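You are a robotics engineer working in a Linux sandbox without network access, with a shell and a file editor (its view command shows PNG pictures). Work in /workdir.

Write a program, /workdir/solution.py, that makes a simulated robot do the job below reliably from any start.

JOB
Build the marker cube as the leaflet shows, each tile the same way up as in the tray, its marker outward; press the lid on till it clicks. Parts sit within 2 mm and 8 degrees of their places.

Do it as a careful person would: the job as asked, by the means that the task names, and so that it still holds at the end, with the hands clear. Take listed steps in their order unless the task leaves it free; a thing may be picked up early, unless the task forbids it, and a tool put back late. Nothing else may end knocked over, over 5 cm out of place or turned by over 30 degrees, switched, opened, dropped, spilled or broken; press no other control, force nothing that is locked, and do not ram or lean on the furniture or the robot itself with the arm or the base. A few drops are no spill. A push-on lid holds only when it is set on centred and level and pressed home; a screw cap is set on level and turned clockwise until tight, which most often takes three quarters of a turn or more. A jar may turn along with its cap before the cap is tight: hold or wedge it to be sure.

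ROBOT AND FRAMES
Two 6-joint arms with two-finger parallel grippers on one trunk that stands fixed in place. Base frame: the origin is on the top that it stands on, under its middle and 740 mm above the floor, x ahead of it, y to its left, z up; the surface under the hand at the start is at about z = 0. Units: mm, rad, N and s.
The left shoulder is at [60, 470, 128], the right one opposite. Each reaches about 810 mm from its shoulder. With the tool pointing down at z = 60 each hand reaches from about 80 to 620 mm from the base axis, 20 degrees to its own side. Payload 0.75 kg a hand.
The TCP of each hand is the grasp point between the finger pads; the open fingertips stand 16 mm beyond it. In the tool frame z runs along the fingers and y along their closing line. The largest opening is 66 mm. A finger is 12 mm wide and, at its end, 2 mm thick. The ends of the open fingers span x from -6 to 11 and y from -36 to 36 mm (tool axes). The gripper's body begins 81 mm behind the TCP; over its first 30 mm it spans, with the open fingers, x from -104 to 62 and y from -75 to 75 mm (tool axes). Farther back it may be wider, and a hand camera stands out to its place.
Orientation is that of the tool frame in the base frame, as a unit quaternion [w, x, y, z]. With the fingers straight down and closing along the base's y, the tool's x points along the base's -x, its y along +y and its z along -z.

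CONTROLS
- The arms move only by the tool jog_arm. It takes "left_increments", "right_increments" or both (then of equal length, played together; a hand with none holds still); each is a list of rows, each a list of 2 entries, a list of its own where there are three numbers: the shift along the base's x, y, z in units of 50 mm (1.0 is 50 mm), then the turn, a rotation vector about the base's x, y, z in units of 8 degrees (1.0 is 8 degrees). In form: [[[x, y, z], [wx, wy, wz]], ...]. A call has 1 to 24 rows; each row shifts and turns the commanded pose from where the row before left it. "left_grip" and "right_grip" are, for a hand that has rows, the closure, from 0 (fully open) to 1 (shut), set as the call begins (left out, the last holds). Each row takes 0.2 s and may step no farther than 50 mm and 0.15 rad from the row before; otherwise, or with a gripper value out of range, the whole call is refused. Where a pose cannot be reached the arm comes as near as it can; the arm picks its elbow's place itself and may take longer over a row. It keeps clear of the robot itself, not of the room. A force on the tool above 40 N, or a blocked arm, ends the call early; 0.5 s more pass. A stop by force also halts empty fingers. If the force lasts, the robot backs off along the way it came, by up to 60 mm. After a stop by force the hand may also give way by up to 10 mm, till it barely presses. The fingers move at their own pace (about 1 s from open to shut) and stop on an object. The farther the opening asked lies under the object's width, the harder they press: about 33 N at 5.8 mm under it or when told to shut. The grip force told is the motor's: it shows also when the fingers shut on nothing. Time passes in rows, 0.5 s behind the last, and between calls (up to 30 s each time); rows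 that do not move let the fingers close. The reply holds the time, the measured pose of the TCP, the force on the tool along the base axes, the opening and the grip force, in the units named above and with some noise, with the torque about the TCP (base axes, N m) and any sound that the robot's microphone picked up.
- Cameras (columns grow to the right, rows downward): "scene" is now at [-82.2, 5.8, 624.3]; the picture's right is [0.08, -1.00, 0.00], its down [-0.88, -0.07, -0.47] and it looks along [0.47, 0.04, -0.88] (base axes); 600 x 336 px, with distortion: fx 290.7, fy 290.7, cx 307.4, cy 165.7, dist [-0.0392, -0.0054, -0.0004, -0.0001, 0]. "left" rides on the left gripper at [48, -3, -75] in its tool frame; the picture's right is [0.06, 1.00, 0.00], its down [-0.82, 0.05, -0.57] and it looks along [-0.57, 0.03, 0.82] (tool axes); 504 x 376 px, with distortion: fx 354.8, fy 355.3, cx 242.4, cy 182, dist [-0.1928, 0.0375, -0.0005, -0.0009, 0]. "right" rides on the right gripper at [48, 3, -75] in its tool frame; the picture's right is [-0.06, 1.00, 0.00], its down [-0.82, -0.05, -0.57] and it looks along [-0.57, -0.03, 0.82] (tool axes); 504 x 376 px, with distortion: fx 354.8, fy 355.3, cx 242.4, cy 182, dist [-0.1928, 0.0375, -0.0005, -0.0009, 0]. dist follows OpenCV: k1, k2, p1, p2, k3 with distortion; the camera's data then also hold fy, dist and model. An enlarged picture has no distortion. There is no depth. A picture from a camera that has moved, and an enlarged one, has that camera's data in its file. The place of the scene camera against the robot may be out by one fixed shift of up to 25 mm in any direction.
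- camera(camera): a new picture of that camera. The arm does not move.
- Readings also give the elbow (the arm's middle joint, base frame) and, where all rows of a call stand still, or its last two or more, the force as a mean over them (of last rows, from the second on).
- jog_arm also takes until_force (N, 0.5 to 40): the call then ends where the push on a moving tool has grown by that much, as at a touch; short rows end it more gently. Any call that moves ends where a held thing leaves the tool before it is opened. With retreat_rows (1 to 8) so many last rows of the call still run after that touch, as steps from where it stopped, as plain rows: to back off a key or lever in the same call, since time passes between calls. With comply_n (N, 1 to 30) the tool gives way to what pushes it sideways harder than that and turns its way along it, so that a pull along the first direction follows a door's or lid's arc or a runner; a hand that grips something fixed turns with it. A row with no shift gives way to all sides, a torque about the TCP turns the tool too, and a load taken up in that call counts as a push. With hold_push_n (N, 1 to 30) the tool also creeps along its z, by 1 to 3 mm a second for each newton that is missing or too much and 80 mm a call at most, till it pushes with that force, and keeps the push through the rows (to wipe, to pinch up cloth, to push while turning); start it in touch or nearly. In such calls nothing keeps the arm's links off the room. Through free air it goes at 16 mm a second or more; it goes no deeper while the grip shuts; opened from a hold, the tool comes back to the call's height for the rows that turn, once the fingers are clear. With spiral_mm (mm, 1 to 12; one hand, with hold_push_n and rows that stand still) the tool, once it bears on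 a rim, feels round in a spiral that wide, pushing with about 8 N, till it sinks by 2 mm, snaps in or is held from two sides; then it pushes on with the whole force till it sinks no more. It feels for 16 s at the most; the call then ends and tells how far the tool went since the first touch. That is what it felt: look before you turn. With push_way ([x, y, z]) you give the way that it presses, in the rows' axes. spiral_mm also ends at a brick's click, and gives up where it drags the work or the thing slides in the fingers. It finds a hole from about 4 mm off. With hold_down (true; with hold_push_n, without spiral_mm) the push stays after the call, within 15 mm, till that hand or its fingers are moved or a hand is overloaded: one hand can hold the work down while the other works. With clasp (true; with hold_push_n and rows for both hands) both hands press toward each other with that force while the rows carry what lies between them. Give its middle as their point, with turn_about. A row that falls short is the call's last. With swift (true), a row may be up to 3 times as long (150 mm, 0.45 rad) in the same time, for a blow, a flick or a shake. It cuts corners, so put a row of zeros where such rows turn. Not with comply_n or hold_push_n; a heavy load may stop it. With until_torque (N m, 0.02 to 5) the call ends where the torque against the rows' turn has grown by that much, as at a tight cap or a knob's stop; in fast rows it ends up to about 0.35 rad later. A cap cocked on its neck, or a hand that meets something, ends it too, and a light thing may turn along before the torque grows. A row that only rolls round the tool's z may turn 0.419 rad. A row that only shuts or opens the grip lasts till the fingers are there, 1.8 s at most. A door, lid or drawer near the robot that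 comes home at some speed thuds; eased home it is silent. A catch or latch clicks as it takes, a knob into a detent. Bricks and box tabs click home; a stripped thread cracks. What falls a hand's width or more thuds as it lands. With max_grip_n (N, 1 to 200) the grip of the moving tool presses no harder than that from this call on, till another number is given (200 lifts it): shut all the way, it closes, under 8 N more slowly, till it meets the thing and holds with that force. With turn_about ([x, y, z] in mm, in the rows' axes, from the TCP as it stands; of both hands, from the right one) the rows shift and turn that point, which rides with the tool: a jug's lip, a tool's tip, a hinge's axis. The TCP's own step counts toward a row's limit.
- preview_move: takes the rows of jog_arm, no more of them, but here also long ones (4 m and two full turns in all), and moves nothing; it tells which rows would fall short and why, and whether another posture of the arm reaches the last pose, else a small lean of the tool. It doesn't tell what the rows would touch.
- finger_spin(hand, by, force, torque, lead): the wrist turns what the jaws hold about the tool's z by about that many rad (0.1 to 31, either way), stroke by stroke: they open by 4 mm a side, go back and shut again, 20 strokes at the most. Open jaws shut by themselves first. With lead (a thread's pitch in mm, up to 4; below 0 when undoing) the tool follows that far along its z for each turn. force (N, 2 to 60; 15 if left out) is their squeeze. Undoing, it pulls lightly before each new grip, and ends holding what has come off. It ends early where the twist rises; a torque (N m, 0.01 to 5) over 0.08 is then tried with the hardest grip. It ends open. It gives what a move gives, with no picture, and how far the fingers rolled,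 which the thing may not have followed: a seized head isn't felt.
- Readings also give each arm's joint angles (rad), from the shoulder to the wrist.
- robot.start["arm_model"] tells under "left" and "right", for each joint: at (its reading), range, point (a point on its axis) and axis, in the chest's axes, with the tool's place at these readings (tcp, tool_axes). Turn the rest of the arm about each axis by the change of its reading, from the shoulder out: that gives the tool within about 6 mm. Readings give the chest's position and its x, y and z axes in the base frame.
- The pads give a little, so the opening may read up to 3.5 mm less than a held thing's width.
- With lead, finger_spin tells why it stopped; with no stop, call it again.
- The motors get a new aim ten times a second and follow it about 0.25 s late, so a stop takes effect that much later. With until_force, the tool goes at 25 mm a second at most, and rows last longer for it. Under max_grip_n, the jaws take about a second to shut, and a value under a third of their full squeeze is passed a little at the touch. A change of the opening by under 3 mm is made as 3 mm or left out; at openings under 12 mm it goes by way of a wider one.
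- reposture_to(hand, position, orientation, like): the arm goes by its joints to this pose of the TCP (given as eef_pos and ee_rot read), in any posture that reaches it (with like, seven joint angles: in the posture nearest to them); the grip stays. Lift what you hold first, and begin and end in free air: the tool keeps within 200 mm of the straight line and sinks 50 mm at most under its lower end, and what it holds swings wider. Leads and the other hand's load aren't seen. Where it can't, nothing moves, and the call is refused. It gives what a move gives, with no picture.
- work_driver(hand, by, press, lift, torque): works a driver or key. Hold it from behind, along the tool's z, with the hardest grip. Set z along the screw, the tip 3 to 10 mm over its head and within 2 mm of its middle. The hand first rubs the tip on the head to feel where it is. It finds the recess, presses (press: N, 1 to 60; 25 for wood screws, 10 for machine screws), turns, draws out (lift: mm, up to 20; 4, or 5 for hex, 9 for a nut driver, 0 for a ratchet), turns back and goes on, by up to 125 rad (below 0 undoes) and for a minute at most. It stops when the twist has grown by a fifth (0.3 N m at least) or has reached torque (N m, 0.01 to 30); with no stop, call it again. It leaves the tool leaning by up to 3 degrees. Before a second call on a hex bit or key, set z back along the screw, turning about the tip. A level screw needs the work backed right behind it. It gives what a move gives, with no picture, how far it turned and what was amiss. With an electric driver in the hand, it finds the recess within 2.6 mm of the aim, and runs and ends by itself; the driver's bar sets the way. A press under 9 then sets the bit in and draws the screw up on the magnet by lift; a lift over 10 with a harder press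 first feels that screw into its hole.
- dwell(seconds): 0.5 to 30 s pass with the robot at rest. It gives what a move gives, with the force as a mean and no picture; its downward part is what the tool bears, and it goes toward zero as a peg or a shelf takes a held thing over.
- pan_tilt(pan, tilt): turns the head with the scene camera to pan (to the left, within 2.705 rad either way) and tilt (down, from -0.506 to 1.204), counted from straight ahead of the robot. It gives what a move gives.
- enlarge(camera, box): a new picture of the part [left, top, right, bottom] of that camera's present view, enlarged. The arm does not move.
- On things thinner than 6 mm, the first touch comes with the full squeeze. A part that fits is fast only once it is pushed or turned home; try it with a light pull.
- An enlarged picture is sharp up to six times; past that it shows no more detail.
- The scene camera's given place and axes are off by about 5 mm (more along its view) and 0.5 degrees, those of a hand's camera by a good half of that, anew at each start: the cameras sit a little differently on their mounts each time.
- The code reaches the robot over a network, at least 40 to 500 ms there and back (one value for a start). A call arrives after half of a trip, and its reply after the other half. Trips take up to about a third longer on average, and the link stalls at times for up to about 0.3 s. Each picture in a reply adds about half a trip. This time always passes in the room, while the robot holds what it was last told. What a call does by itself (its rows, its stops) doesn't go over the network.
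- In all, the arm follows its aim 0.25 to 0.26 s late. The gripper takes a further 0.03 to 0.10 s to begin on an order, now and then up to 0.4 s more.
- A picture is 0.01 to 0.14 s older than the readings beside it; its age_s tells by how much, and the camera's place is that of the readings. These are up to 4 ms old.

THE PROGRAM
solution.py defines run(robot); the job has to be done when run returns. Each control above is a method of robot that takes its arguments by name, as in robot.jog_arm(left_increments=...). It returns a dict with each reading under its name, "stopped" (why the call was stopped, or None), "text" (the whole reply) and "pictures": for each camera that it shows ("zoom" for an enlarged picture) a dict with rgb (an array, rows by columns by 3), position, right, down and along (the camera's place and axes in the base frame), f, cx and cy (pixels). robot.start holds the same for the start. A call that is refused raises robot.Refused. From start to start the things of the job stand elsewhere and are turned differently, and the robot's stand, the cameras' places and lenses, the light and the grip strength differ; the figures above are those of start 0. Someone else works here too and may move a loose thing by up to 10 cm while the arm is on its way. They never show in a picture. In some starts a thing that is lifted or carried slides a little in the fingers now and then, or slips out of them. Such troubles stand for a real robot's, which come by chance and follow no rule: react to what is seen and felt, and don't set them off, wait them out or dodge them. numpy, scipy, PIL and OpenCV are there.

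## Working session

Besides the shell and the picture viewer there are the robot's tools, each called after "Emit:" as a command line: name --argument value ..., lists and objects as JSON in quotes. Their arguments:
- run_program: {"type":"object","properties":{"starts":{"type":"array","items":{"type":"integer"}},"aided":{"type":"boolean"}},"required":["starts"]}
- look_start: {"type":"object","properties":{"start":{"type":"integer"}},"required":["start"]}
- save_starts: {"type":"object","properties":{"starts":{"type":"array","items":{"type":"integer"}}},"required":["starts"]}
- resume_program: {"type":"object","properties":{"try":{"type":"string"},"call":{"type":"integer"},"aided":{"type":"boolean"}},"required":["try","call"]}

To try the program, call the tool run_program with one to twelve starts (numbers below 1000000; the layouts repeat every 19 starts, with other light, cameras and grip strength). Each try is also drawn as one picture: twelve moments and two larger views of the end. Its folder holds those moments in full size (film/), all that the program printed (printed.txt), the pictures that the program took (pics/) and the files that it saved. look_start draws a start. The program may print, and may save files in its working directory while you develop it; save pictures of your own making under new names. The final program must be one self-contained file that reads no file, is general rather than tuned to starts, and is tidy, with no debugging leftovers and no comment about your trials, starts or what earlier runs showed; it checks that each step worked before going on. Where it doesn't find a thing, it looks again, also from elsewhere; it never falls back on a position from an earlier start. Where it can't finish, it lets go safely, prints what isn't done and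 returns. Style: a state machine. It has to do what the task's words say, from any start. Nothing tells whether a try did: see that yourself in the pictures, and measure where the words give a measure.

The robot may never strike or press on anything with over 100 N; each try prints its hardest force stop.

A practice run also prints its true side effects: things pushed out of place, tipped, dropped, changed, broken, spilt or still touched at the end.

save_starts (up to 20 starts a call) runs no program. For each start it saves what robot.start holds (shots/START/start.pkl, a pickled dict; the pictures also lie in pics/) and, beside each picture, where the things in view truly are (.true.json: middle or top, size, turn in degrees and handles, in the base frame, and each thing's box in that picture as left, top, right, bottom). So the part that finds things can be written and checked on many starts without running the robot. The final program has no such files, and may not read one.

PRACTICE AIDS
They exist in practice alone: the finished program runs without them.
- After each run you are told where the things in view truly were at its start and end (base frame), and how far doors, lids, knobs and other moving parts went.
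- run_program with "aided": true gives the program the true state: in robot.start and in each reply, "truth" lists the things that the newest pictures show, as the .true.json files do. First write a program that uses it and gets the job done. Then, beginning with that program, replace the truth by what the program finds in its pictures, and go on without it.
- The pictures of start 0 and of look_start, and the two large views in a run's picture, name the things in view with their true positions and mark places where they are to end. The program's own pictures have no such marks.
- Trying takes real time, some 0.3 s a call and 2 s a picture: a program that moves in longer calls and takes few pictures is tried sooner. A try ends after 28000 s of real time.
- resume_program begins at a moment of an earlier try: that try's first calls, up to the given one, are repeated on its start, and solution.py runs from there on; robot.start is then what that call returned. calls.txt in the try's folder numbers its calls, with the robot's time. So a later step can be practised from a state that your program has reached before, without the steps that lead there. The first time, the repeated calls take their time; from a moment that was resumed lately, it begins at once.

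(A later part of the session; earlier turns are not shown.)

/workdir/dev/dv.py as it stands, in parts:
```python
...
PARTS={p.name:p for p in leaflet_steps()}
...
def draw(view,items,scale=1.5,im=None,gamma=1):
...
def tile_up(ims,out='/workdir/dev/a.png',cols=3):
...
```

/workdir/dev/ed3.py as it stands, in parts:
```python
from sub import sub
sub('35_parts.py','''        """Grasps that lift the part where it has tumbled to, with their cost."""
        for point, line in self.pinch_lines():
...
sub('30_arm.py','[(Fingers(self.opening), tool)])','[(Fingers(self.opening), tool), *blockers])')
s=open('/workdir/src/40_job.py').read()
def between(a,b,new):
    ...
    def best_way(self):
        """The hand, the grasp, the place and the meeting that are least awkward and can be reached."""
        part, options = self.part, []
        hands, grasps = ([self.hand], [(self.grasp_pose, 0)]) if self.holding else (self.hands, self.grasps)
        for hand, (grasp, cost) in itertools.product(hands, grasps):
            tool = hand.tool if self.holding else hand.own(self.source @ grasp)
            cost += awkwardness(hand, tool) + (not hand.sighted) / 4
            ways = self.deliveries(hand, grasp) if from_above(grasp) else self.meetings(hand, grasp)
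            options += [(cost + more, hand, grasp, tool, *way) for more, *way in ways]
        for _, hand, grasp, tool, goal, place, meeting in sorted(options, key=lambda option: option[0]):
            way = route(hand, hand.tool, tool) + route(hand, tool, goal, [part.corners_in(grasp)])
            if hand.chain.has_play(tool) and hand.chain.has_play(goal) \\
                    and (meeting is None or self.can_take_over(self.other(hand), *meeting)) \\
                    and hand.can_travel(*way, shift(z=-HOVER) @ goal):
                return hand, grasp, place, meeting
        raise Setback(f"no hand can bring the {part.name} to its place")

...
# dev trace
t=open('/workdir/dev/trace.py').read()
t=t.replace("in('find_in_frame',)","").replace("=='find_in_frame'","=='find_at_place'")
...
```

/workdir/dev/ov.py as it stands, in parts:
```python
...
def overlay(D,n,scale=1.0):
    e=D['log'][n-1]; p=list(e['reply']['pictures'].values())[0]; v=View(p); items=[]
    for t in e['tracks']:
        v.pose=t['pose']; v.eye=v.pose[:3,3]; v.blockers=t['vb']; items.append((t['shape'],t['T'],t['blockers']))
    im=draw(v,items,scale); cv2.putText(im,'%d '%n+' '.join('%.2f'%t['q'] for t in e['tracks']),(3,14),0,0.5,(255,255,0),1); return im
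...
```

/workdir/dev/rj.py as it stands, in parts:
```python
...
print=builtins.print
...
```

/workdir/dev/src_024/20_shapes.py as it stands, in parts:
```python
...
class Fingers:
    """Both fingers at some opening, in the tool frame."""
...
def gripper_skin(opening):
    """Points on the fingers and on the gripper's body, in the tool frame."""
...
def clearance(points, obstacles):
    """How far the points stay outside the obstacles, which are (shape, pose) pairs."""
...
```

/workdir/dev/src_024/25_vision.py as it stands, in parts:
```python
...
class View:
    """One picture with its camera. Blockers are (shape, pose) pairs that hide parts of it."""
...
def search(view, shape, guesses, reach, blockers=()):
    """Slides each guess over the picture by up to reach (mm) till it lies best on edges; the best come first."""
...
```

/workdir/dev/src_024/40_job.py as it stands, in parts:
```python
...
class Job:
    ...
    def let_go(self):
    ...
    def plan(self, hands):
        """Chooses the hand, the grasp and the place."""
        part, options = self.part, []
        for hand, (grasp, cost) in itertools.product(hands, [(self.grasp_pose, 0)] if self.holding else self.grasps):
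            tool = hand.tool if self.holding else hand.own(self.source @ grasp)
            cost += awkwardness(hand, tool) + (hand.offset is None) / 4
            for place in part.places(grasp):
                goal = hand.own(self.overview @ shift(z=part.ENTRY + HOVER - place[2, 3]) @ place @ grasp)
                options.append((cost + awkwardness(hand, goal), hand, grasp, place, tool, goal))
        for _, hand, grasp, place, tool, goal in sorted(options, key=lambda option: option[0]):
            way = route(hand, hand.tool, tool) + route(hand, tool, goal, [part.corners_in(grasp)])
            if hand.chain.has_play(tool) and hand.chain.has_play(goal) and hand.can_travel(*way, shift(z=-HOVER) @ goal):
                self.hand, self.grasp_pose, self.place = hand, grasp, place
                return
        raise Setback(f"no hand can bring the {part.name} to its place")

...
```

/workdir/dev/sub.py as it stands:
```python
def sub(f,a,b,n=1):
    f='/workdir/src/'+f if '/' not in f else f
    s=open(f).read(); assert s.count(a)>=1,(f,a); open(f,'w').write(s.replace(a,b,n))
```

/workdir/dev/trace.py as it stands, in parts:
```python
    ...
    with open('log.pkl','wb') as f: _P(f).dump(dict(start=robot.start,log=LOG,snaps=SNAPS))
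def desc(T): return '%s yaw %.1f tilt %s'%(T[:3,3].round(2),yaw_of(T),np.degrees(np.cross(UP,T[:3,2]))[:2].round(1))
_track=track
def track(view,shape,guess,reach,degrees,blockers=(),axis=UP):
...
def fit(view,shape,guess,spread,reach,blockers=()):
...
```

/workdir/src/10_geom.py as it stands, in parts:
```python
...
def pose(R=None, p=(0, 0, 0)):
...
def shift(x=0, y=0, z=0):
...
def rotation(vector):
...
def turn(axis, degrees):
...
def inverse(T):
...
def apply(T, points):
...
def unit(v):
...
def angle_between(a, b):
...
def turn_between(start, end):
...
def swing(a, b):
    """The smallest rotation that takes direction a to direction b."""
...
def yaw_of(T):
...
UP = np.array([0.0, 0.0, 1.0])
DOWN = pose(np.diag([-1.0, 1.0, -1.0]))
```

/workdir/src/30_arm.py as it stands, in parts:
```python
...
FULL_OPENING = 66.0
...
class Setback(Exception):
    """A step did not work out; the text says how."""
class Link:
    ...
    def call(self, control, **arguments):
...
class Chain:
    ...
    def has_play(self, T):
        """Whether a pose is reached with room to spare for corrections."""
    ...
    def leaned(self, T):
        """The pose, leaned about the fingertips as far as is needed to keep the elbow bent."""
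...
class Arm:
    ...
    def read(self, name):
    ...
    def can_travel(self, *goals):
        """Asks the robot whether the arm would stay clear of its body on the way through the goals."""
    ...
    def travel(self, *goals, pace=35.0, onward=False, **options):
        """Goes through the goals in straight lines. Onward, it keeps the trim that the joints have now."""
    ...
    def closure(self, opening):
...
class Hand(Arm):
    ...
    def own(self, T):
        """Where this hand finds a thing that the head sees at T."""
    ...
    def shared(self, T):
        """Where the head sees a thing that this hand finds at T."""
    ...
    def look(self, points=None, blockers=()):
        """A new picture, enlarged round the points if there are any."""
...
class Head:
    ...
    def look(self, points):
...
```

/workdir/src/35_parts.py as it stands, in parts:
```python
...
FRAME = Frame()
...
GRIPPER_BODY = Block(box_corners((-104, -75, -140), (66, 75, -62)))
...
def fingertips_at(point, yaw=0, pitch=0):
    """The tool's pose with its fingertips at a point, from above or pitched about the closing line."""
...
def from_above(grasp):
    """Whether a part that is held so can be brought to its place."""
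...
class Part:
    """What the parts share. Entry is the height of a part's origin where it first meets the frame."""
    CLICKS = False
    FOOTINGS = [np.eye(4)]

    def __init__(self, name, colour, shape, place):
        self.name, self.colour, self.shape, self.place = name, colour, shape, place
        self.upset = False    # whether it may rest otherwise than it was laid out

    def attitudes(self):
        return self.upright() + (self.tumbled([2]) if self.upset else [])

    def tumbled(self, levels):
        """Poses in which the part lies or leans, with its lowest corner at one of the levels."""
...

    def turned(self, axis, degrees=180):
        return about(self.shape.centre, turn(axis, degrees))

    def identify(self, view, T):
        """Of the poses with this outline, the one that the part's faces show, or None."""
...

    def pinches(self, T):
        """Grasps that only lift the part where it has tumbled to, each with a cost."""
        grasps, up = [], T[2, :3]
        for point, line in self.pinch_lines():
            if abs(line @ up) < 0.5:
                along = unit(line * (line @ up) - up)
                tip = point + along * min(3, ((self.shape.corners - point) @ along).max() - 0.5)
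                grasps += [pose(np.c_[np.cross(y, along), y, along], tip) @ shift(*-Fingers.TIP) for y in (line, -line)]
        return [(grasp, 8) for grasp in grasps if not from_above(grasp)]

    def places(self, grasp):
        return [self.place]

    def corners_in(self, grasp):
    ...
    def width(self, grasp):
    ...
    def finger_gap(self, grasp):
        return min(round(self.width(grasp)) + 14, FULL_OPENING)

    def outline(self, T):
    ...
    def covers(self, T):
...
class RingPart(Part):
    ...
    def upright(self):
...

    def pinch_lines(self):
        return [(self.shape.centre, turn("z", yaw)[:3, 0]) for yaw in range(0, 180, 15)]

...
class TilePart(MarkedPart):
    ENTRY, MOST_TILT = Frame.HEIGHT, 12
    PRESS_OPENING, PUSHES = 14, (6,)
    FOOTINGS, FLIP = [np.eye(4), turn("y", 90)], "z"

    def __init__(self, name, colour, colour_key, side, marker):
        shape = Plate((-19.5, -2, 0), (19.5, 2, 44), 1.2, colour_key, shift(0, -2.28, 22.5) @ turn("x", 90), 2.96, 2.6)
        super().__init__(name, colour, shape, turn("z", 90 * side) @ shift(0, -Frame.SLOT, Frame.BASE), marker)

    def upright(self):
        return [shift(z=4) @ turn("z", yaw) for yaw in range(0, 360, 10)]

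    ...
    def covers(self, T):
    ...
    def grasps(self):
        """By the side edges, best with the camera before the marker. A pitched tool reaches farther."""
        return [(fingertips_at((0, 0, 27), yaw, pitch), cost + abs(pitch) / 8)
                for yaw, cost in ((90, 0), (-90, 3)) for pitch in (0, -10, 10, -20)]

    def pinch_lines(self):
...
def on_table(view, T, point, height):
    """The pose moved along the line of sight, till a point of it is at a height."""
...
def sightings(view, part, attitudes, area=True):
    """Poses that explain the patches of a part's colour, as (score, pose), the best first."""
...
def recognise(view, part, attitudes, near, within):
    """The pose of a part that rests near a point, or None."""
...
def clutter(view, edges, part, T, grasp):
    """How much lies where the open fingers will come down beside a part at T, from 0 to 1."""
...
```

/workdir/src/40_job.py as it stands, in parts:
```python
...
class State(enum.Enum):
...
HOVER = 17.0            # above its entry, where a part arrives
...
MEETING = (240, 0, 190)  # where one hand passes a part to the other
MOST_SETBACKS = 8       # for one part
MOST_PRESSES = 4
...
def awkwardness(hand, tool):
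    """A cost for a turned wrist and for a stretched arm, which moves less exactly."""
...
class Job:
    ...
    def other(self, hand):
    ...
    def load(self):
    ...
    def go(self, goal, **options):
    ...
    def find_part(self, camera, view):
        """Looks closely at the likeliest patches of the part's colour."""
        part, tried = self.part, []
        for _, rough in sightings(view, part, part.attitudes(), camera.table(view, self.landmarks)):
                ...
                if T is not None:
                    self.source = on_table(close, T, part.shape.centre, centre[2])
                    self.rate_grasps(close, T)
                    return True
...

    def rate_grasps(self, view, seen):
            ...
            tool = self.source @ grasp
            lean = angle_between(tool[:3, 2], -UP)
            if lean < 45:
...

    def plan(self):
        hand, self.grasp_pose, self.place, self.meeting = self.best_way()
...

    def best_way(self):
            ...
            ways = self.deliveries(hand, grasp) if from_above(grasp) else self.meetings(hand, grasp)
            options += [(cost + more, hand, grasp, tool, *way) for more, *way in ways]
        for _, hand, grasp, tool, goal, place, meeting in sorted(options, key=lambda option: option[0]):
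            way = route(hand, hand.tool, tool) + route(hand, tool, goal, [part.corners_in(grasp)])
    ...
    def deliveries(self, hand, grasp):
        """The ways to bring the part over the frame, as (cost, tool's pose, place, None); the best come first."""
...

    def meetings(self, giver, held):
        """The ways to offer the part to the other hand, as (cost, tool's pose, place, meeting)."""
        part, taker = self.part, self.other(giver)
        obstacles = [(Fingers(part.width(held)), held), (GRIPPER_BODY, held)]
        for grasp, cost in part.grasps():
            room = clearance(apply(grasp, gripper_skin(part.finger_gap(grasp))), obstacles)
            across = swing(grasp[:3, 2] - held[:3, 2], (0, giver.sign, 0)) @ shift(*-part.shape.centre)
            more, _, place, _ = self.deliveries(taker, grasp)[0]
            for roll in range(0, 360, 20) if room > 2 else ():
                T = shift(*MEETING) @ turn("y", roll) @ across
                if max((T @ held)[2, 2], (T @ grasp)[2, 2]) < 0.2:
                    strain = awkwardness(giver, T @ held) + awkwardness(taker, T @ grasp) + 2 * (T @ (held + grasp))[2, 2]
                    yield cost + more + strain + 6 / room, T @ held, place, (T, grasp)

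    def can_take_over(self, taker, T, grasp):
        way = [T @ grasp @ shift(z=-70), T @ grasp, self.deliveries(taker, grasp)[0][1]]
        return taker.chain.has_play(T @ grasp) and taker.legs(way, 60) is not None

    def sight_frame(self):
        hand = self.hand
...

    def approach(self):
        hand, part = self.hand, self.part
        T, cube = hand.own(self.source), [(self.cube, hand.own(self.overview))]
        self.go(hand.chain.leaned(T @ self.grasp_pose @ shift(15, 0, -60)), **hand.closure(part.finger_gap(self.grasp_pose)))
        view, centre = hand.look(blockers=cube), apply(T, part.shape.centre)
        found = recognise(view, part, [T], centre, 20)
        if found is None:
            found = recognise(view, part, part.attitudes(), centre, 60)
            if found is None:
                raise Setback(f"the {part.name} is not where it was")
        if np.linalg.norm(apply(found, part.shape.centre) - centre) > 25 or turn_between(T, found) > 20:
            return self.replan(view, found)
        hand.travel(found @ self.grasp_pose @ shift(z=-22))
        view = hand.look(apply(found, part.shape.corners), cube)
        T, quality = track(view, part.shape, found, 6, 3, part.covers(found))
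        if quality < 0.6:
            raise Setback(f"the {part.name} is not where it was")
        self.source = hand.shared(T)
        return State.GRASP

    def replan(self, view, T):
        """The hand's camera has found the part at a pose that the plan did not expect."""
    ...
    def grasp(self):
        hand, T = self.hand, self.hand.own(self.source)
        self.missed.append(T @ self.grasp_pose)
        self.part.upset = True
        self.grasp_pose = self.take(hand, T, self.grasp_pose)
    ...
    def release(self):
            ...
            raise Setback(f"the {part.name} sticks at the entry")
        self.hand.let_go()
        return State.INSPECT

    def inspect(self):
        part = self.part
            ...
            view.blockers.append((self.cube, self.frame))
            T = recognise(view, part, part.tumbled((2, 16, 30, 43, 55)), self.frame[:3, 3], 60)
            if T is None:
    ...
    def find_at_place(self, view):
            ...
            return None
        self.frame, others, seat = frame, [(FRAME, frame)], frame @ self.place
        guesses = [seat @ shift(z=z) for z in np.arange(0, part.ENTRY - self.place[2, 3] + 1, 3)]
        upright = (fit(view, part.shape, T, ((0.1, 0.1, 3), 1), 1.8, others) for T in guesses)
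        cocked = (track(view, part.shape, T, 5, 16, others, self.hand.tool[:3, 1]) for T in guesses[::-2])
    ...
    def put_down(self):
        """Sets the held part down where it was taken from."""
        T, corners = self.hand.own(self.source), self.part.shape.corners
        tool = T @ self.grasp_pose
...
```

View /workdir/dev/a.png

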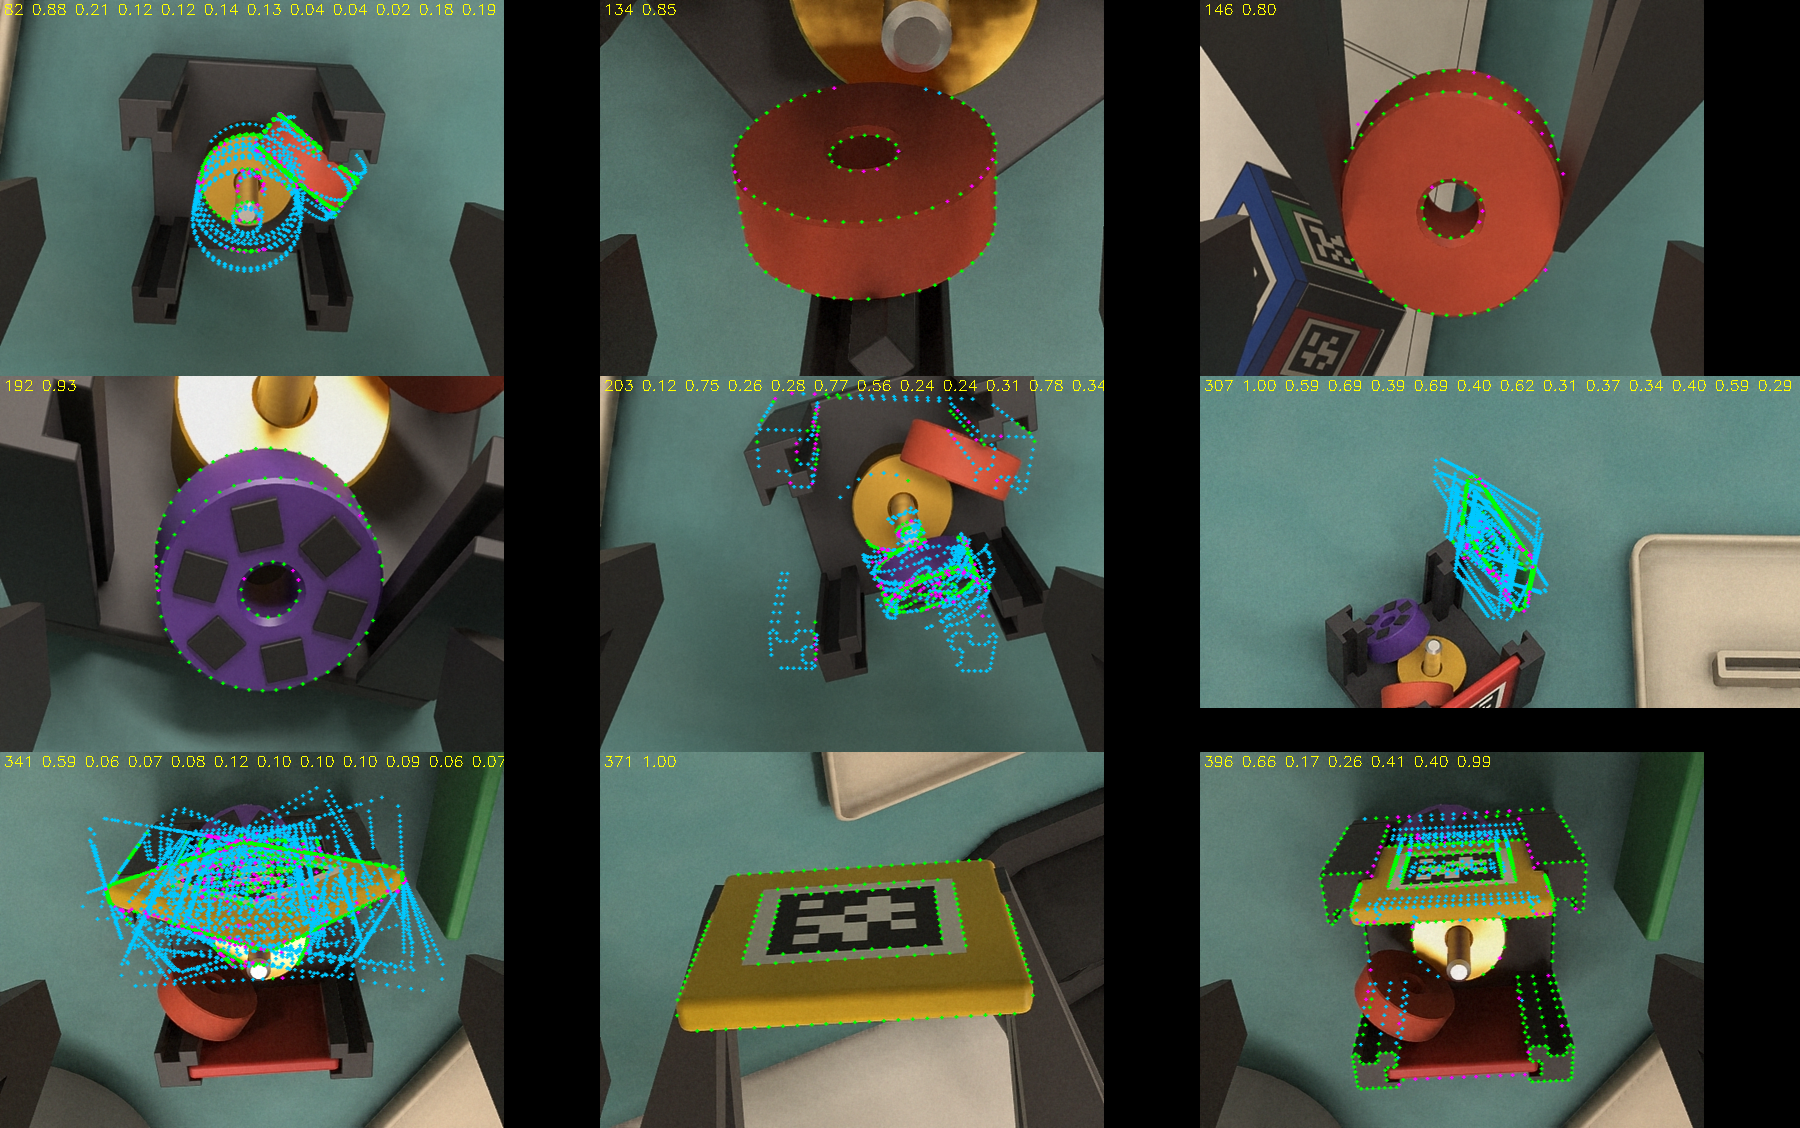

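```bash
cd /workdir && python - <<'EOF'
t=open('dev/trace.py').read()
t=t.replace("""def desc(T): return '%s yaw %.1f tilt %s'%(T[:3,3].round(2),yaw_of(T),np.degrees(np.cross(UP,T[:3,2]))[:2].round(1))""",
"""def desc(T): return '%s yaw %.1f tilt %s'%(T[:3,3].round(2),yaw_of(T),np.degrees(np.cross(UP,T[:3,2]))[:2].round(1)) if T[2,2]>0.95 else '%s yaw %.0f up %s'%(T[:3,3].round(1),yaw_of(T),T[2,:3].round(2))""")
open('dev/trace.py','w').write(t)
EOF
python dev/dt.py 027_start2 red orange lid | grep -v "SURVEY\|None" | cut -c1-140| head -70; python dev/dt.py 027_start3 tile | grep -v "SURVEY\|None"| cut -c1-140 | head -90
```

```text
===== 027_start2
DROP red tile frame [119.58 -36.9  110.35] yaw 161.8 tilt [ 0.4 -0.2]
carry: dropped on purpose
210 INSPECT red tile t=341
      212 find_at_place Cube q 0.83 [148.87 -35.3   -3.  ] yaw -108.3 tilt [ 0.1 -0. ]
inspect: the red tile is not at its place
      218 recognise [25: [1.0, 1.0]] [ 62.36 -28.62  20.98] yaw -167.1 tilt [55.8 12.9]
218 PLAN red tile t=353
      refused {"r: meet the robot's body": 73, "l: meet the robot's body": 96}
plan: no hand can bring the red tile to its place
389 INSPECT red tile t=443
      391 find_at_place Cube q 0.85 [149.15 -35.    -2.73] yaw -108.3 tilt [ 0.2 -0. ]
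inspect: the red tile is not at its place
      397 recognise [25: [1.0, 1.0]] [ 62.36 -28.61  20.96] yaw -167.1 tilt [55.8 12.8]
397 PLAN red tile t=459
      refused {"r: meet the robot's body": 73, "l: meet the robot's body": 96}
plan: no hand can bring the red tile to its place
568 INSPECT red tile t=552
      570 find_at_place Cube q 0.86 [148.81 -34.9   -3.03] yaw -108.2 tilt [ 0. -0.]
inspect: the red tile is not at its place
GAVE UP red tile
570 FINISH red tile t=557
not fitted: red tile, green tile, yellow tile, orange tile, lid
DROP orange tile route [150.   -98.47 108.39] yaw 70.9 tilt [-0.3 -0. ]
carry: dropped on purpose
790 INSPECT orange tile t=941
      792 find_at_place Cube q 0.85 [148.17 -34.69  -2.91] yaw -108.8 tilt [0.4 0. ]
inspect: the orange tile is not at its place
      799 recognise [25: [1.0, 1.0]] [150.04 -84.78  22.87] yaw 163.0 tilt [-15.9   4.4]
799 PLAN orange tile t=961
   plan left  source [158.7  -87.55   2.71] yaw 163.0 tilt [-15.9   4.4] tool yaw -107 tip [ 0.  0. 27.] place yaw -109 pitch 10
800 APPROACH orange tile t=961
approach: the orange tile is not where it was
804 INSPECT orange tile t=976
      806 find_at_place Cube q 0.84 [142.82 -37.59  -2.27] yaw -108.9 tilt [0.6 0.2]
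inspect: the orange tile is not at its place
      812 recognise [25: [1.0, 1.0]] [150.   -84.76  22.95] yaw 163.0 tilt [-15.9   4.4]
812 PLAN orange tile t=991
   plan left  source [158.7  -87.54   2.7 ] yaw 163.0 tilt [-15.9   4.4] tool yaw -107 tip [ 0.  0. 27.] place yaw -109 pitch 10
813 APPROACH orange tile t=991
approach: the orange tile is not where it was
817 INSPECT orange tile t=1007
      819 find_at_place Cube q 0.84 [142.72 -37.4   -2.16] yaw -108.8 tilt [0.6 0.2]
inspect: the orange tile is not at its place
GAVE UP orange tile
819 FINISH orange tile t=1009
not fitted: orange tile, lid
DROP lid route [150.   -13.16  87.3 ] yaw -108.9 tilt [0.1 0.1]
carry: dropped on purpose
837 INSPECT lid t=1047
      839 find_at_place Cube q 0.46 [148.7  -34.26  -0.34] yaw -108.8 tilt [-1.1 -0.4]
inspect: the lid is not at its place
      845 recognise [12: [0.74, 0.46]] [160.59   6.09  27.77] yaw 145.7 tilt [ 45.8 -31.2]
845 PLAN lid t=1064
   plan left MEET source [159.38   6.07  30.59] yaw 145.7 tilt [ 45.8 -31.2] tool yaw 56 tip [0.   2.9  3.76] place yaw -19 pitch 75
846 APPROACH lid t=1064
      848 recognise [1: [1.0]] [150.7    8.45  28.12] yaw 146.0 tilt [ 44.3 -30.1]
      850 approach Plate q 0.49 [149.78   7.73  26.92] yaw 145.7 tilt [ 45.  -30.7]
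approach: the lid is not where it was
852 INSPECT lid t=1080
      854 find_at_place Cube q 0.91 [143.65 -37.81  -0.92] yaw -109.1 tilt [0.1 0.1]
      854 recognise [25: [0.59, 0.59]] [146.75   2.35  24.99] yaw 145.8 tilt [-45.2  30.8]
854 PLAN lid t=1084
plan: no hand can bring the lid to its place
856 INSPECT lid t=1096
      858 find_at_place Cube q 0.93 [143.62 -37.56  -0.37] yaw -109.1 tilt [0.4 0.5]
      858 recognise [25: [0.99, 0.66]] [152.69   5.62  21.2 ] yaw 146.3 tilt [-42.7  29.2]
GAVE UP lid
858 FINISH lid t=1097
not fitted: lid
===== 027_start3
DROP red tile route [198.97 -93.2  109.89] yaw -165.0 tilt [0.4 0. ]
carry: dropped on purpose
214 INSPECT red tile t=327
      216 find_at_place Cube q 0.83 [217.2  -26.33  -1.04] yaw -75.0 tilt [-0.1  0.1]
      216 recognise [25: [1.0, 1.0]] [200.09 -78.03  17.15] yaw 13.8 tilt [-55.4 -14.7]
216 PLAN red tile t=329
plan: no hand can bring the red tile to its place
218 INSPECT red tile t=338
      220 find_at_place Cube q 0.83 [217.24 -26.34  -0.98] yaw -74.9 tilt [-0.1  0.1]
      220 recognise [25: [0.98, 0.98]] [200.23 -78.1   17.36] yaw 24.1 tilt [-55.4 -14.8]
220 PLAN red tile t=340
plan: no hand can bring the red tile to its place
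222 INSPECT red tile t=349
      224 find_at_place Cube q 0.83 [217.21 -26.31  -1.3 ] yaw -75.0 tilt [-0.2  0. ]
      224 recognise [25: [0.98, 0.98]] [200.09 -78.01  16.83] yaw 38.2 tilt [-55.4 -14.8]
GAVE UP red tile
224 FINISH red tile t=350
not fitted: red tile, green tile, yellow tile, orange tile, lid
DROP green tile tilt [243.82 -43.13  90.  ] yaw 90.0 tilt [-38.   0.]
carry: dropped on purpose
241 INSPECT green tile t=384
      244 find_at_place Cube q 0.81 [218.04 -27.48  -1.29] yaw -75.0 tilt [-0.6 -0.6]
      244 recognise [25: [0.63, 0.62]] [238.7   -9.82  -7.05] yaw 124.1 tilt [-27.7  38.9]
244 PLAN green tile t=392
      refused {'l:uld meet the other arm': 11}
plan: no hand can bring the green tile to its place
257 INSPECT green tile t=404
      259 find_at_place Cube q 0.82 [217.96 -27.21  -1.19] yaw -75.0 tilt [-0.6 -0.6]
      259 recognise [25: [0.67, 0.66]] [242.32 -12.47   3.54] yaw 136.7 tilt [-41.3  37.3]
259 PLAN green tile t=405
      refused {'l:uld meet the other arm': 37}
   plan right MEET source [239.01 -10.32   4.36] yaw 136.7 tilt [-41.3  37.3] tool yaw -133 tip [ 0.   -2.91  9.28] place yaw 105 pitch 76
297 APPROACH green tile t=405
      299 recognise [8: [0.96, 0.96]] [281.92  -8.18  22.29] yaw -90.9 tilt [  6.  -56.9]
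299 PLAN green tile t=425
plan: no hand can bring the green tile to its place
GAVE UP green tile
299 FINISH green tile t=425
not fitted: green tile, yellow tile, orange tile, lid
DROP yellow tile tilt [272.93 -74.93  90.  ] yaw 180.0 tilt [-45.8   0. ]
carry: dropped on purpose
320 INSPECT yellow tile t=463
      323 find_at_place Cube q 0.84 [219.12 -26.58  -0.99] yaw -75.0 tilt [ 0.1 -1.2]
inspect: the yellow tile is not at its place
      330 recognise [25: [0.91, 0.91]] [263.84  22.92  20.25] yaw 4.2 tilt [57.1  4.2]
330 PLAN yellow tile t=483
   plan left MEET source [261.47  22.92  24.18] yaw 4.2 tilt [57.1  4.2] tool yaw 4 tip [ 0.49 -2.96 22.  ] place yaw 114 pitch 0
331 APPROACH yellow tile t=483
      333 recognise [1: [1.0]] [256.78  17.3    2.11] yaw 4.5 tilt [57.1  4.3]
      335 approach Plate q 1.00 [256.21  17.5    2.5 ] yaw 4.4 tilt [57.1  4.3]
335 GRASP yellow tile t=494
338 HAND_OVER yellow tile t=499
      341 close_in Plate q 0.51 [258.38  20.37 177.08] yaw -7.7 tilt [40.1 -4.2]
      343 close_in Plate q 0.53 [258.31  21.2  177.84] yaw -7.9 tilt [40.3 -4.4]
      345 close_in Plate q 0.48 [258.33  20.75 177.73] yaw -7.8 tilt [40.2 -4.3]
hand_over: the yellow tile is not in the fingers as it was
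353 PLAN yellow tile t=528
   plan left MEET source [271.12  21.94   6.74] yaw 4.4 tilt [57.1  4.3] tool yaw 4 tip [ 1.29 -3.49 22.07] place yaw 116 pitch 0
354 HAND_OVER yellow tile t=528
      357 close_in Plate q 0.49 [260.04  18.05 175.48] yaw -8.4 tilt [40.1 -4.9]
hand_over: the yellow tile is not in the fingers as it was
365 PLAN yellow tile t=554
   plan left MEET source [271.12  21.94   6.74] yaw 4.4 tilt [57.1  4.3] tool yaw 4 tip [ 1.29 -3.49 22.07] place yaw 116 pitch 0
366 HAND_OVER yellow tile t=554
      369 close_in Plate q 0.52 [259.75  19.35 174.94] yaw -8.1 tilt [40.  -4.7]
      371 close_in Plate q 0.49 [259.28  18.43 176.27] yaw -8.0 tilt [40.4 -4.6]
hand_over: the yellow tile is not in the fingers as it was
379 PLAN yellow tile t=582
   plan left MEET source [271.12  21.94   6.74] yaw 4.4 tilt [57.1  4.3] tool yaw 4 tip [ 1.29 -3.49 22.07] place yaw 116 pitch 0
380 HAND_OVER yellow tile t=582
      383 close_in Plate q 0.51 [261.05  20.41 175.72] yaw -8.1 tilt [40.1 -4.4]
      385 close_in Plate q 0.48 [260.4   19.75 176.99] yaw -8.1 tilt [40.4 -4.5]
hand_over: the yellow tile is not in the fingers as it was
GAVE UP yellow tile
389 FINISH yellow tile t=605
not fitted: yellow tile, orange tile, lid
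DROP orange tile route [182.67 -44.92 109.09] yaw 106.5 tilt [ 0.1 -0.2]
carry: dropped on purpose
408 INSPECT orange tile t=640
      410 find_at_place Cube q 0.85 [217.03 -25.15  -1.09] yaw -73.6 tilt [ 0.7 -0.2]
      410 recognise [25: [1.0, 1.0]] [139.53 -54.63  21.34] yaw -145.4 tilt [-18.1  54.4]
410 PLAN orange tile t=641
plan: no hand can bring the orange tile to its place
412 INSPECT orange tile t=653
      414 find_at_place Cube q 0.86 [217.3  -25.16  -1.08] yaw -73.5 tilt [ 0.6 -0.3]
      414 recognise [25: [1.0, 1.0]] [139.85 -54.52  21.44] yaw -159.3 tilt [-18.1  54.4]
414 PLAN orange tile t=654
plan: no hand can bring the orange tile to its place
416 INSPECT orange tile t=664
```

```bash
cd /workdir/dev && python - <<'EOF'
import sys; sys.argv=['x']
from ov import *
def best(D,n,scale=0.8):
    e=D['log'][n-1]; p=list(e['reply']['pictures'].values())[0]; v=View(p); items=[]
    ts=[t for t in e['tracks'] if type(t['shape']).__name__!='Cube']
    if ts:
        t=max(ts,key=lambda t:t['q']); v.pose=t['pose']; v.eye=v.pose[:3,3]; v.blockers=t['vb']; items=[(t['shape'],t['T'],t['blockers'])]
    im=draw(v,items,scale); cv2.putText(im,'%d %s'%(n,'%.2f'%t['q'] if ts else ''),(3,14),0,0.5,(255,255,0),1); return im
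open('/workdir/dev/ob.py','w').write('''"""ob.py run:call,call run:call... : best part fit in each picture"""
from ov import *
def best(D,n,scale=0.8):
    e=D['log'][n-1]; p=list(e['reply']['pictures'].values())[0]; v=View(p); items=[]
    ts=[t for t in e['tracks'] if type(t['shape']).__name__!='Cube']
    if ts:
        t=max(ts,key=lambda t:t['q']); v.pose=t['pose']; v.eye=v.pose[:3,3]; v.blockers=t['vb']; items=[(t['shape'],t['T'],t['blockers'])]
    im=draw(v,items,scale*504/v.size[0]); cv2.putText(im,'%d %s'%(n,'%.2f'%t['q'] if ts else ''),(3,14),0,0.5,(255,255,0),1); return im
ims=[]
for a in sys.argv[1:]:
    r,ns=a.split(':'); D=load('/workdir/runs/'+r); ims+=[best(D,int(n)) for n in ns.split(',')]
tile_up(ims,cols=4)
''')
EOF
python ob.py 027_start2:218,792,802,848,850,854 027_start3:216,244,299,335,345,410
```

```text
(no output)
```

View /workdir/dev/a.png

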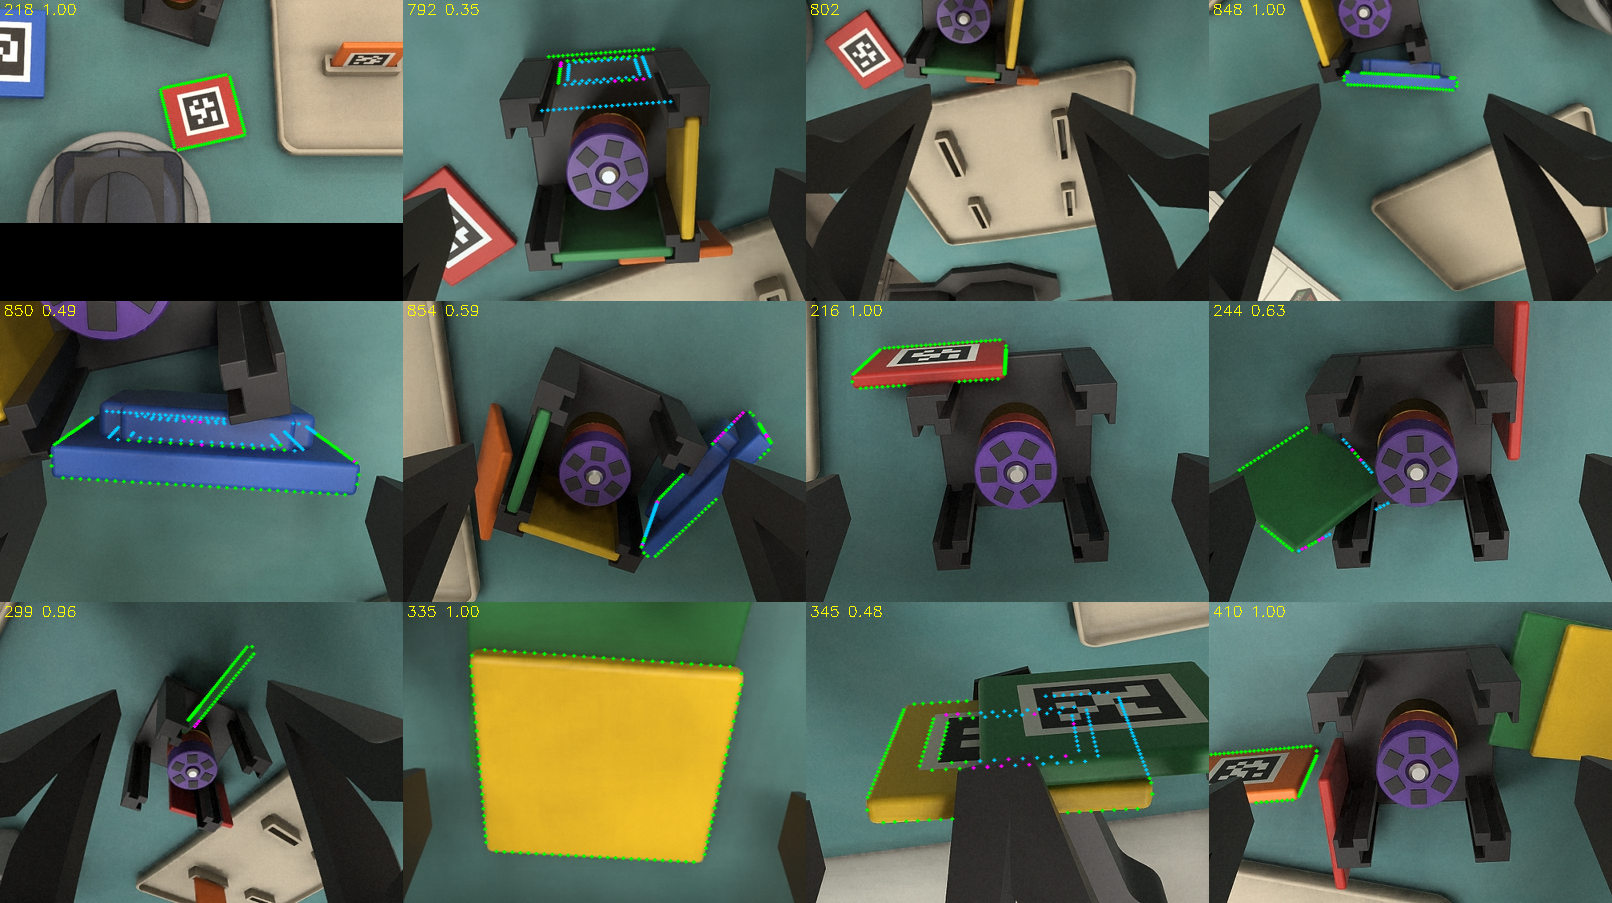

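```bash
cd /workdir/dev && cat > ed4.py <<'EOF'
from sub import sub
import re
def edit(name):
    global s,f
    f='/workdir/src/'+name; s=open(f).read()
def save(): open(f,'w').write(s)
def between(a,b,new):
    global s
    i=s.index(a); j=s.index(b,i); s=s[:i]+new+s[j:]
def rep(a,b):
    global s
    assert a in s,a
    s=s.replace(a,b,1)
edit('35_parts.py')
between('    def attitudes(self):','    def turned','''    def attitudes(self, levels=(2,)):
        """The poses that it may rest in; one that has tumbled has its lowest corner at one of the levels."""
        turns = [turn("z", yaw) @ turn("x", tilt) @ turn("y", spin)
                 for yaw in range(0, 360, 15) for tilt in range(0, 91, 15) for spin in self.SPINS if self.upset]
        return self.upright() + [shift(z=level - self.lowest(T)) @ T for T in turns for level in levels]

    def lowest(self, T):
        return apply(T, self.shape.corners)[:, 2].min()

    def resting_height(self, T):
        """Of the part's middle, if it rests on the table turned as at T."""
        T = self.upright()[0] if T[2, 2] > 0.95 else shift(z=2 - self.lowest(T)) @ T
        return apply(T, self.shape.centre)[2]

''')
rep('    FOOTINGS = [np.eye(4)]\n','    SPINS = (0,)\n')
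rep('FOOTINGS, FLIP = [np.eye(4), turn("y", 90)], "z"','SPINS, FLIP = (0, 45, 90, 135), "z"')
between('    def pinches(self, T):','    def places','''    def pinches(self, T):
        """Grasps that only lift the part where it has tumbled to, each with a cost."""
        grasps, up = [], T[2, :3]
        for (point, line, depth), pitch in itertools.product(self.pinch_lines(up), (0, -0.4, 0.4)):
            if abs(line @ up) < 0.7:
                along = rotation(pitch * line) @ unit(line * (line @ up) - up)
                tip = point + along * min(depth, ((self.shape.corners - point) @ along).max() - 0.5)
                tip += up * max(0, (self.shape.corners @ up).min() + 0.5 + 5 * abs(pitch) - tip @ up)
                grasps += [(pose(np.c_[np.cross(y, along), y, along], tip) @ shift(*-Fingers.TIP), 8 + 4 * abs(pitch))
                           for y in (line, -line)]
        return [(grasp, cost) for grasp, cost in grasps if not from_above(grasp)]

''')
rep('''        return min(round(self.width(grasp)) + 14, FULL_OPENING)
''','''        return min(round(self.width(grasp)) + (14 if from_above(grasp) else 10), FULL_OPENING)

    def sweep(self, grasp):
        """Points on the gripper as it closes, in the part."""
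        return apply(grasp, np.vstack([gripper_skin(self.finger_gap(grasp)), gripper_skin(round(self.width(grasp)))]))
''')
between('    def pinch_lines(self):\n        return [(self.shape.centre, turn','    def places','''    def pinch_lines(self, up):
        """Each as a point, the closing line through it and how far the fingertips go beyond it."""
        level = unit(np.cross(up, UP) + [1e-3, 0, 0])
        return [(self.shape.centre, UP, -4)] + [(self.shape.centre, apply(turn("z", yaw), level), 3) for yaw in (0, 45, 90, 135)]

''')
rep('''    def pinch_lines(self):
        return [(self.shape.centre, UP), (10 * UP, np.eye(3)[0])]''','''    def pinch_lines(self, up):
        x, y, z = np.eye(3)
        return [(self.shape.centre, z, 3), (10 * z, x, 3), (self.shape.centre, y, -11)]''')
rep('''    def pinch_lines(self):
        return [(self.shape.centre, line) for line in np.eye(3)[:2]]''','''    def pinch_lines(self, up):
        return [(self.shape.centre, line, 3) for line in np.eye(3)[:2]]''')
rep('''        return [(fingertips_at((0, 0, 27), yaw, pitch), cost + abs(pitch) / 8)
                for yaw, cost in ((90, 0), (-90, 3)) for pitch in (0, -10, 10, -20)]''','''        return [(fingertips_at((0, 0, z), yaw, pitch), cost + abs(pitch) / 8 + (z - 27) / 2)
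                for yaw, cost in ((90, 0), (-90, 3)) for pitch in (0, -10, 10, -20) for z in (27, 36)]''')
save()
edit('40_job.py')
rep('self.source = on_table(close, T, part.shape.centre, centre[2])','self.source = on_table(close, T, part.shape.centre, part.resting_height(T))')
between('            lean = angle_between(tool','    def plan(self)','''            lean, room = angle_between(tool[:3, 2], -UP), clearance(apply(self.source, part.sweep(grasp)), obstacles)
            if lean < 50 and (room > -1 or not part.upset):
                low = np.interp(apply(tool, Fingers.TIP)[2], (9, 20), (1, 0))
                tried = sum(turn_between(tool, T) < 20 and np.linalg.norm((tool - T)[:3, 3]) < 25 for T in self.missed)
                cost += max(0, 10 - room) ** 2 / 10 + 20 * low * clutter(view, edges, part, seen, grasp) + 4 * tried
                self.grasps.append((grasp, cost + max(0, lean - 25) / 4 + 25 * low * max(0, abs(tool[2, 1]) - 0.08)))

''')
rep('''            options += [(cost + more, hand, grasp, tool, *way) for more, *way in ways]
''','''            options += [(cost + more, hand, grasp, tool, *way) for more, *way in itertools.islice(ways, 4)]
''')
rep('''            if hand.chain.has_play(tool) and hand.chain.has_play(goal) \\
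                    and (meeting is None or self.can_take_over(self.other(hand), *meeting)) \\
                    and hand.can_travel(*way, shift(z=-HOVER) @ goal):
''','''            if hand.chain.has_play(tool) and hand.chain.has_play(goal) and hand.can_travel(*way, shift(z=-HOVER) @ goal):
''')
between('    def meetings(self','    def sight_frame','''    def meetings(self, giver, held):
        """The ways to offer the part to the other hand, as (cost, tool's pose, place, meeting); the best come first."""
        part, taker, ways = self.part, self.other(giver), []
        obstacles = [(Fingers(part.width(held)), held), (GRIPPER_BODY, held)]
        for grasp, cost in part.grasps():
            room = clearance(part.sweep(grasp), obstacles)
            across = swing(grasp[:3, 2] - held[:3, 2], (0, giver.sign, 0)) @ shift(*-part.shape.centre)
            more, goal, place, _ = self.deliveries(taker, grasp)[0]
            for roll in range(0, 360, 20) if room > 1.5 else ():
                T = shift(*MEETING) @ turn("y", roll) @ across
                if max((T @ held)[2, 2], (T @ grasp)[2, 2]) < 0.2:
                    strain = awkwardness(giver, T @ held) + awkwardness(taker, T @ grasp) + 2 * (T @ (held + grasp))[2, 2]
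                    ways.append((cost + more + strain + 6 / room, T, grasp, goal, place))
        for cost, T, grasp, goal, place in sorted(ways, key=lambda way: way[0])[:30]:
            if giver.chain.has_play(T @ held) and taker.chain.has_play(T @ grasp) and taker.chain.has_play(goal):
                yield cost, T @ held, place, (T, grasp)

''')
between('    def approach(self):','    def replan','''    def approach(self):
        hand, part, grasp = self.hand, self.part, self.grasp_pose
        T, cube = hand.own(self.source), [(self.cube, hand.own(self.overview))]
        self.missed.append(self.source @ grasp)
        self.go(hand.chain.leaned(T @ grasp @ shift(15, 0, -60)), **hand.closure(part.finger_gap(grasp)))
        view, centre = hand.look(blockers=cube), apply(T, part.shape.centre)
        found = recognise(view, part, [T], centre, 20)
        if found is not None and turn_between(T, found) < 20:
            hand.travel(found @ grasp @ shift(z=-22))
            view = hand.look(apply(found, part.shape.corners), cube)
            found, quality = track(view, part.shape, found, 6, 3, part.covers(found))
            if quality > 0.6:
                self.source = hand.shared(found)
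                return State.GRASP
        found = recognise(view, part, part.attitudes(LEVELS), centre, 60)
        if found is None:
            raise Setback(f"the {part.name} is not where it was")
        return self.replan(view, found)

''')
rep('''        self.missed.append(T @ self.grasp_pose)
''','')
rep('part.tumbled((2, 16, 30, 43, 55))','part.attitudes(LEVELS)')
rep('MOST_SETBACKS = 8 ','LEVELS = (2, 16, 30, 43, 55)  # that a dropped part may rest on, from the table to the top of the frame\nMOST_SETBACKS = 8 ')
rep('''        self.frame, others, seat = frame, [(FRAME, frame)], frame @ self.place
''','''        self.frame, others, seat = frame, [(FRAME, frame)], frame @ self.place
        self.hand.offset = frame[:3, 3] - self.overview[:3, 3]
''')
between('        T, corners = self.hand.own(self.source), self.part.shape.corners','        self.hand.let_go()\n\n\ndef run','''        part, T = self.part, self.hand.own(self.source)
        tool = T @ self.grasp_pose
        if angle_between(tool[:3, 2], -UP) > 50:
            tool = shift(*T[:3, 3]) @ DOWN
        self.go(shift(z=part.lowest(T) + 2 - part.lowest(tool @ inverse(self.grasp_pose))) @ tool)
''')
save()
open('/workdir/dev/ed.py','w').write('''def edit(name):
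    global s,f
    f='/workdir/src/'+name; s=open(f).read()
def save(): open(f,'w').write(s)
def between(a,b,new):
    global s
    i=s.index(a); j=s.index(b,i); s=s[:i]+new+s[j:]
def rep(a,b):
    global s
    assert a in s,a
    s=s.replace(a,b,1)
''')
EOF
python ed4.py
cat > t38.py <<'EOF'
"""recognise on logged pictures of tumbled parts: rankings compared"""
from rj import *
def rec2(view, part, attitudes, near, within, n1, n2):
    best, bq = None, 0
    close = [T for score, T in sightings(view, part, attitudes) if score > 0.3 and np.linalg.norm((apply(T, part.shape.centre) - near)[:2]) < within]
    if not close: return None,0
    for guess in (search(view,part.shape,close[:n1],8) if n1>n2 else close)[:n2]:
        T = part.identify(view, track(view, part.shape, guess, 8, 6, part.covers(guess))[0])
        if T is not None:
            T, q = fit(view, part.shape, T, (4, 4), 1.0, part.covers(T))
            if q>bq: best,bq=T,q
    return best,bq
for d in sorted(glob.glob('../runs/027*')):
    D=load(d); S=D['snaps']; last=None
    for n,e in enumerate(D['log']):
        ts=[t for t in e['tracks'] if t['by']=='recognise']
        if len(ts)<20 or 'scene' in str(e['args']): continue
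        k=max(x for x in S if x<=n); name=S[k]['job']['to_do'][0][1]
        if (name,round(max(t['q'] for t in ts),1))==last or max(t['q'] for t in ts)>0.95: continue
        last=(name,round(max(t['q'] for t in ts),1))
        part=PARTS[name]; part.upset=True; t=max(ts,key=lambda t:t['q'])
        v=View(list(e['reply']['pictures'].values())[0],t['pose'],t['vb']); near=apply(t['T'],part.shape.centre)
        out=[]
        for n1,n2 in((25,25),(200,10)):
            t0=time.time(); T,q=rec2(v,part,part.attitudes(LEVELS),near,40,n1,n2); out.append('%.2f %s %.0fs'%(q,None if T is None else apply(T,part.shape.centre).round(),time.time()-t0))
        print(d[-6:],n+1,name,'was %.2f'%t['q'],out,flush=True)
EOF
timeout 570 python t38.py
```

```text
Traceback (most recent call last):
  File "/workdir/dev/t38.py", line 25, in <module>
    t0=time.time(); T,q=rec2(v,part,part.attitudes(LEVELS),near,40,n1,n2); out.append('%.2f %s %.0fs'%(q,None if T is None else apply(T,part.shape.centre).round(),time.time()-t0))
                        ~~~~^^^^^^^^^^^^^^^^^^^^^^^^^^^^^^^^^^^^^^^^^^^^^
  File "/workdir/dev/t38.py", line 8, in rec2
    T = part.identify(view, track(view, part.shape, guess, 8, 6, part.covers(guess))[0])
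                            ~~~~~^^^^^^^^^^^^^^^^^^^^^^^^^^^^^^^^^^^^^^^^^^^^^^^^^^^
  File "<string>", line 37, in track
IndexError: list index out of range
```

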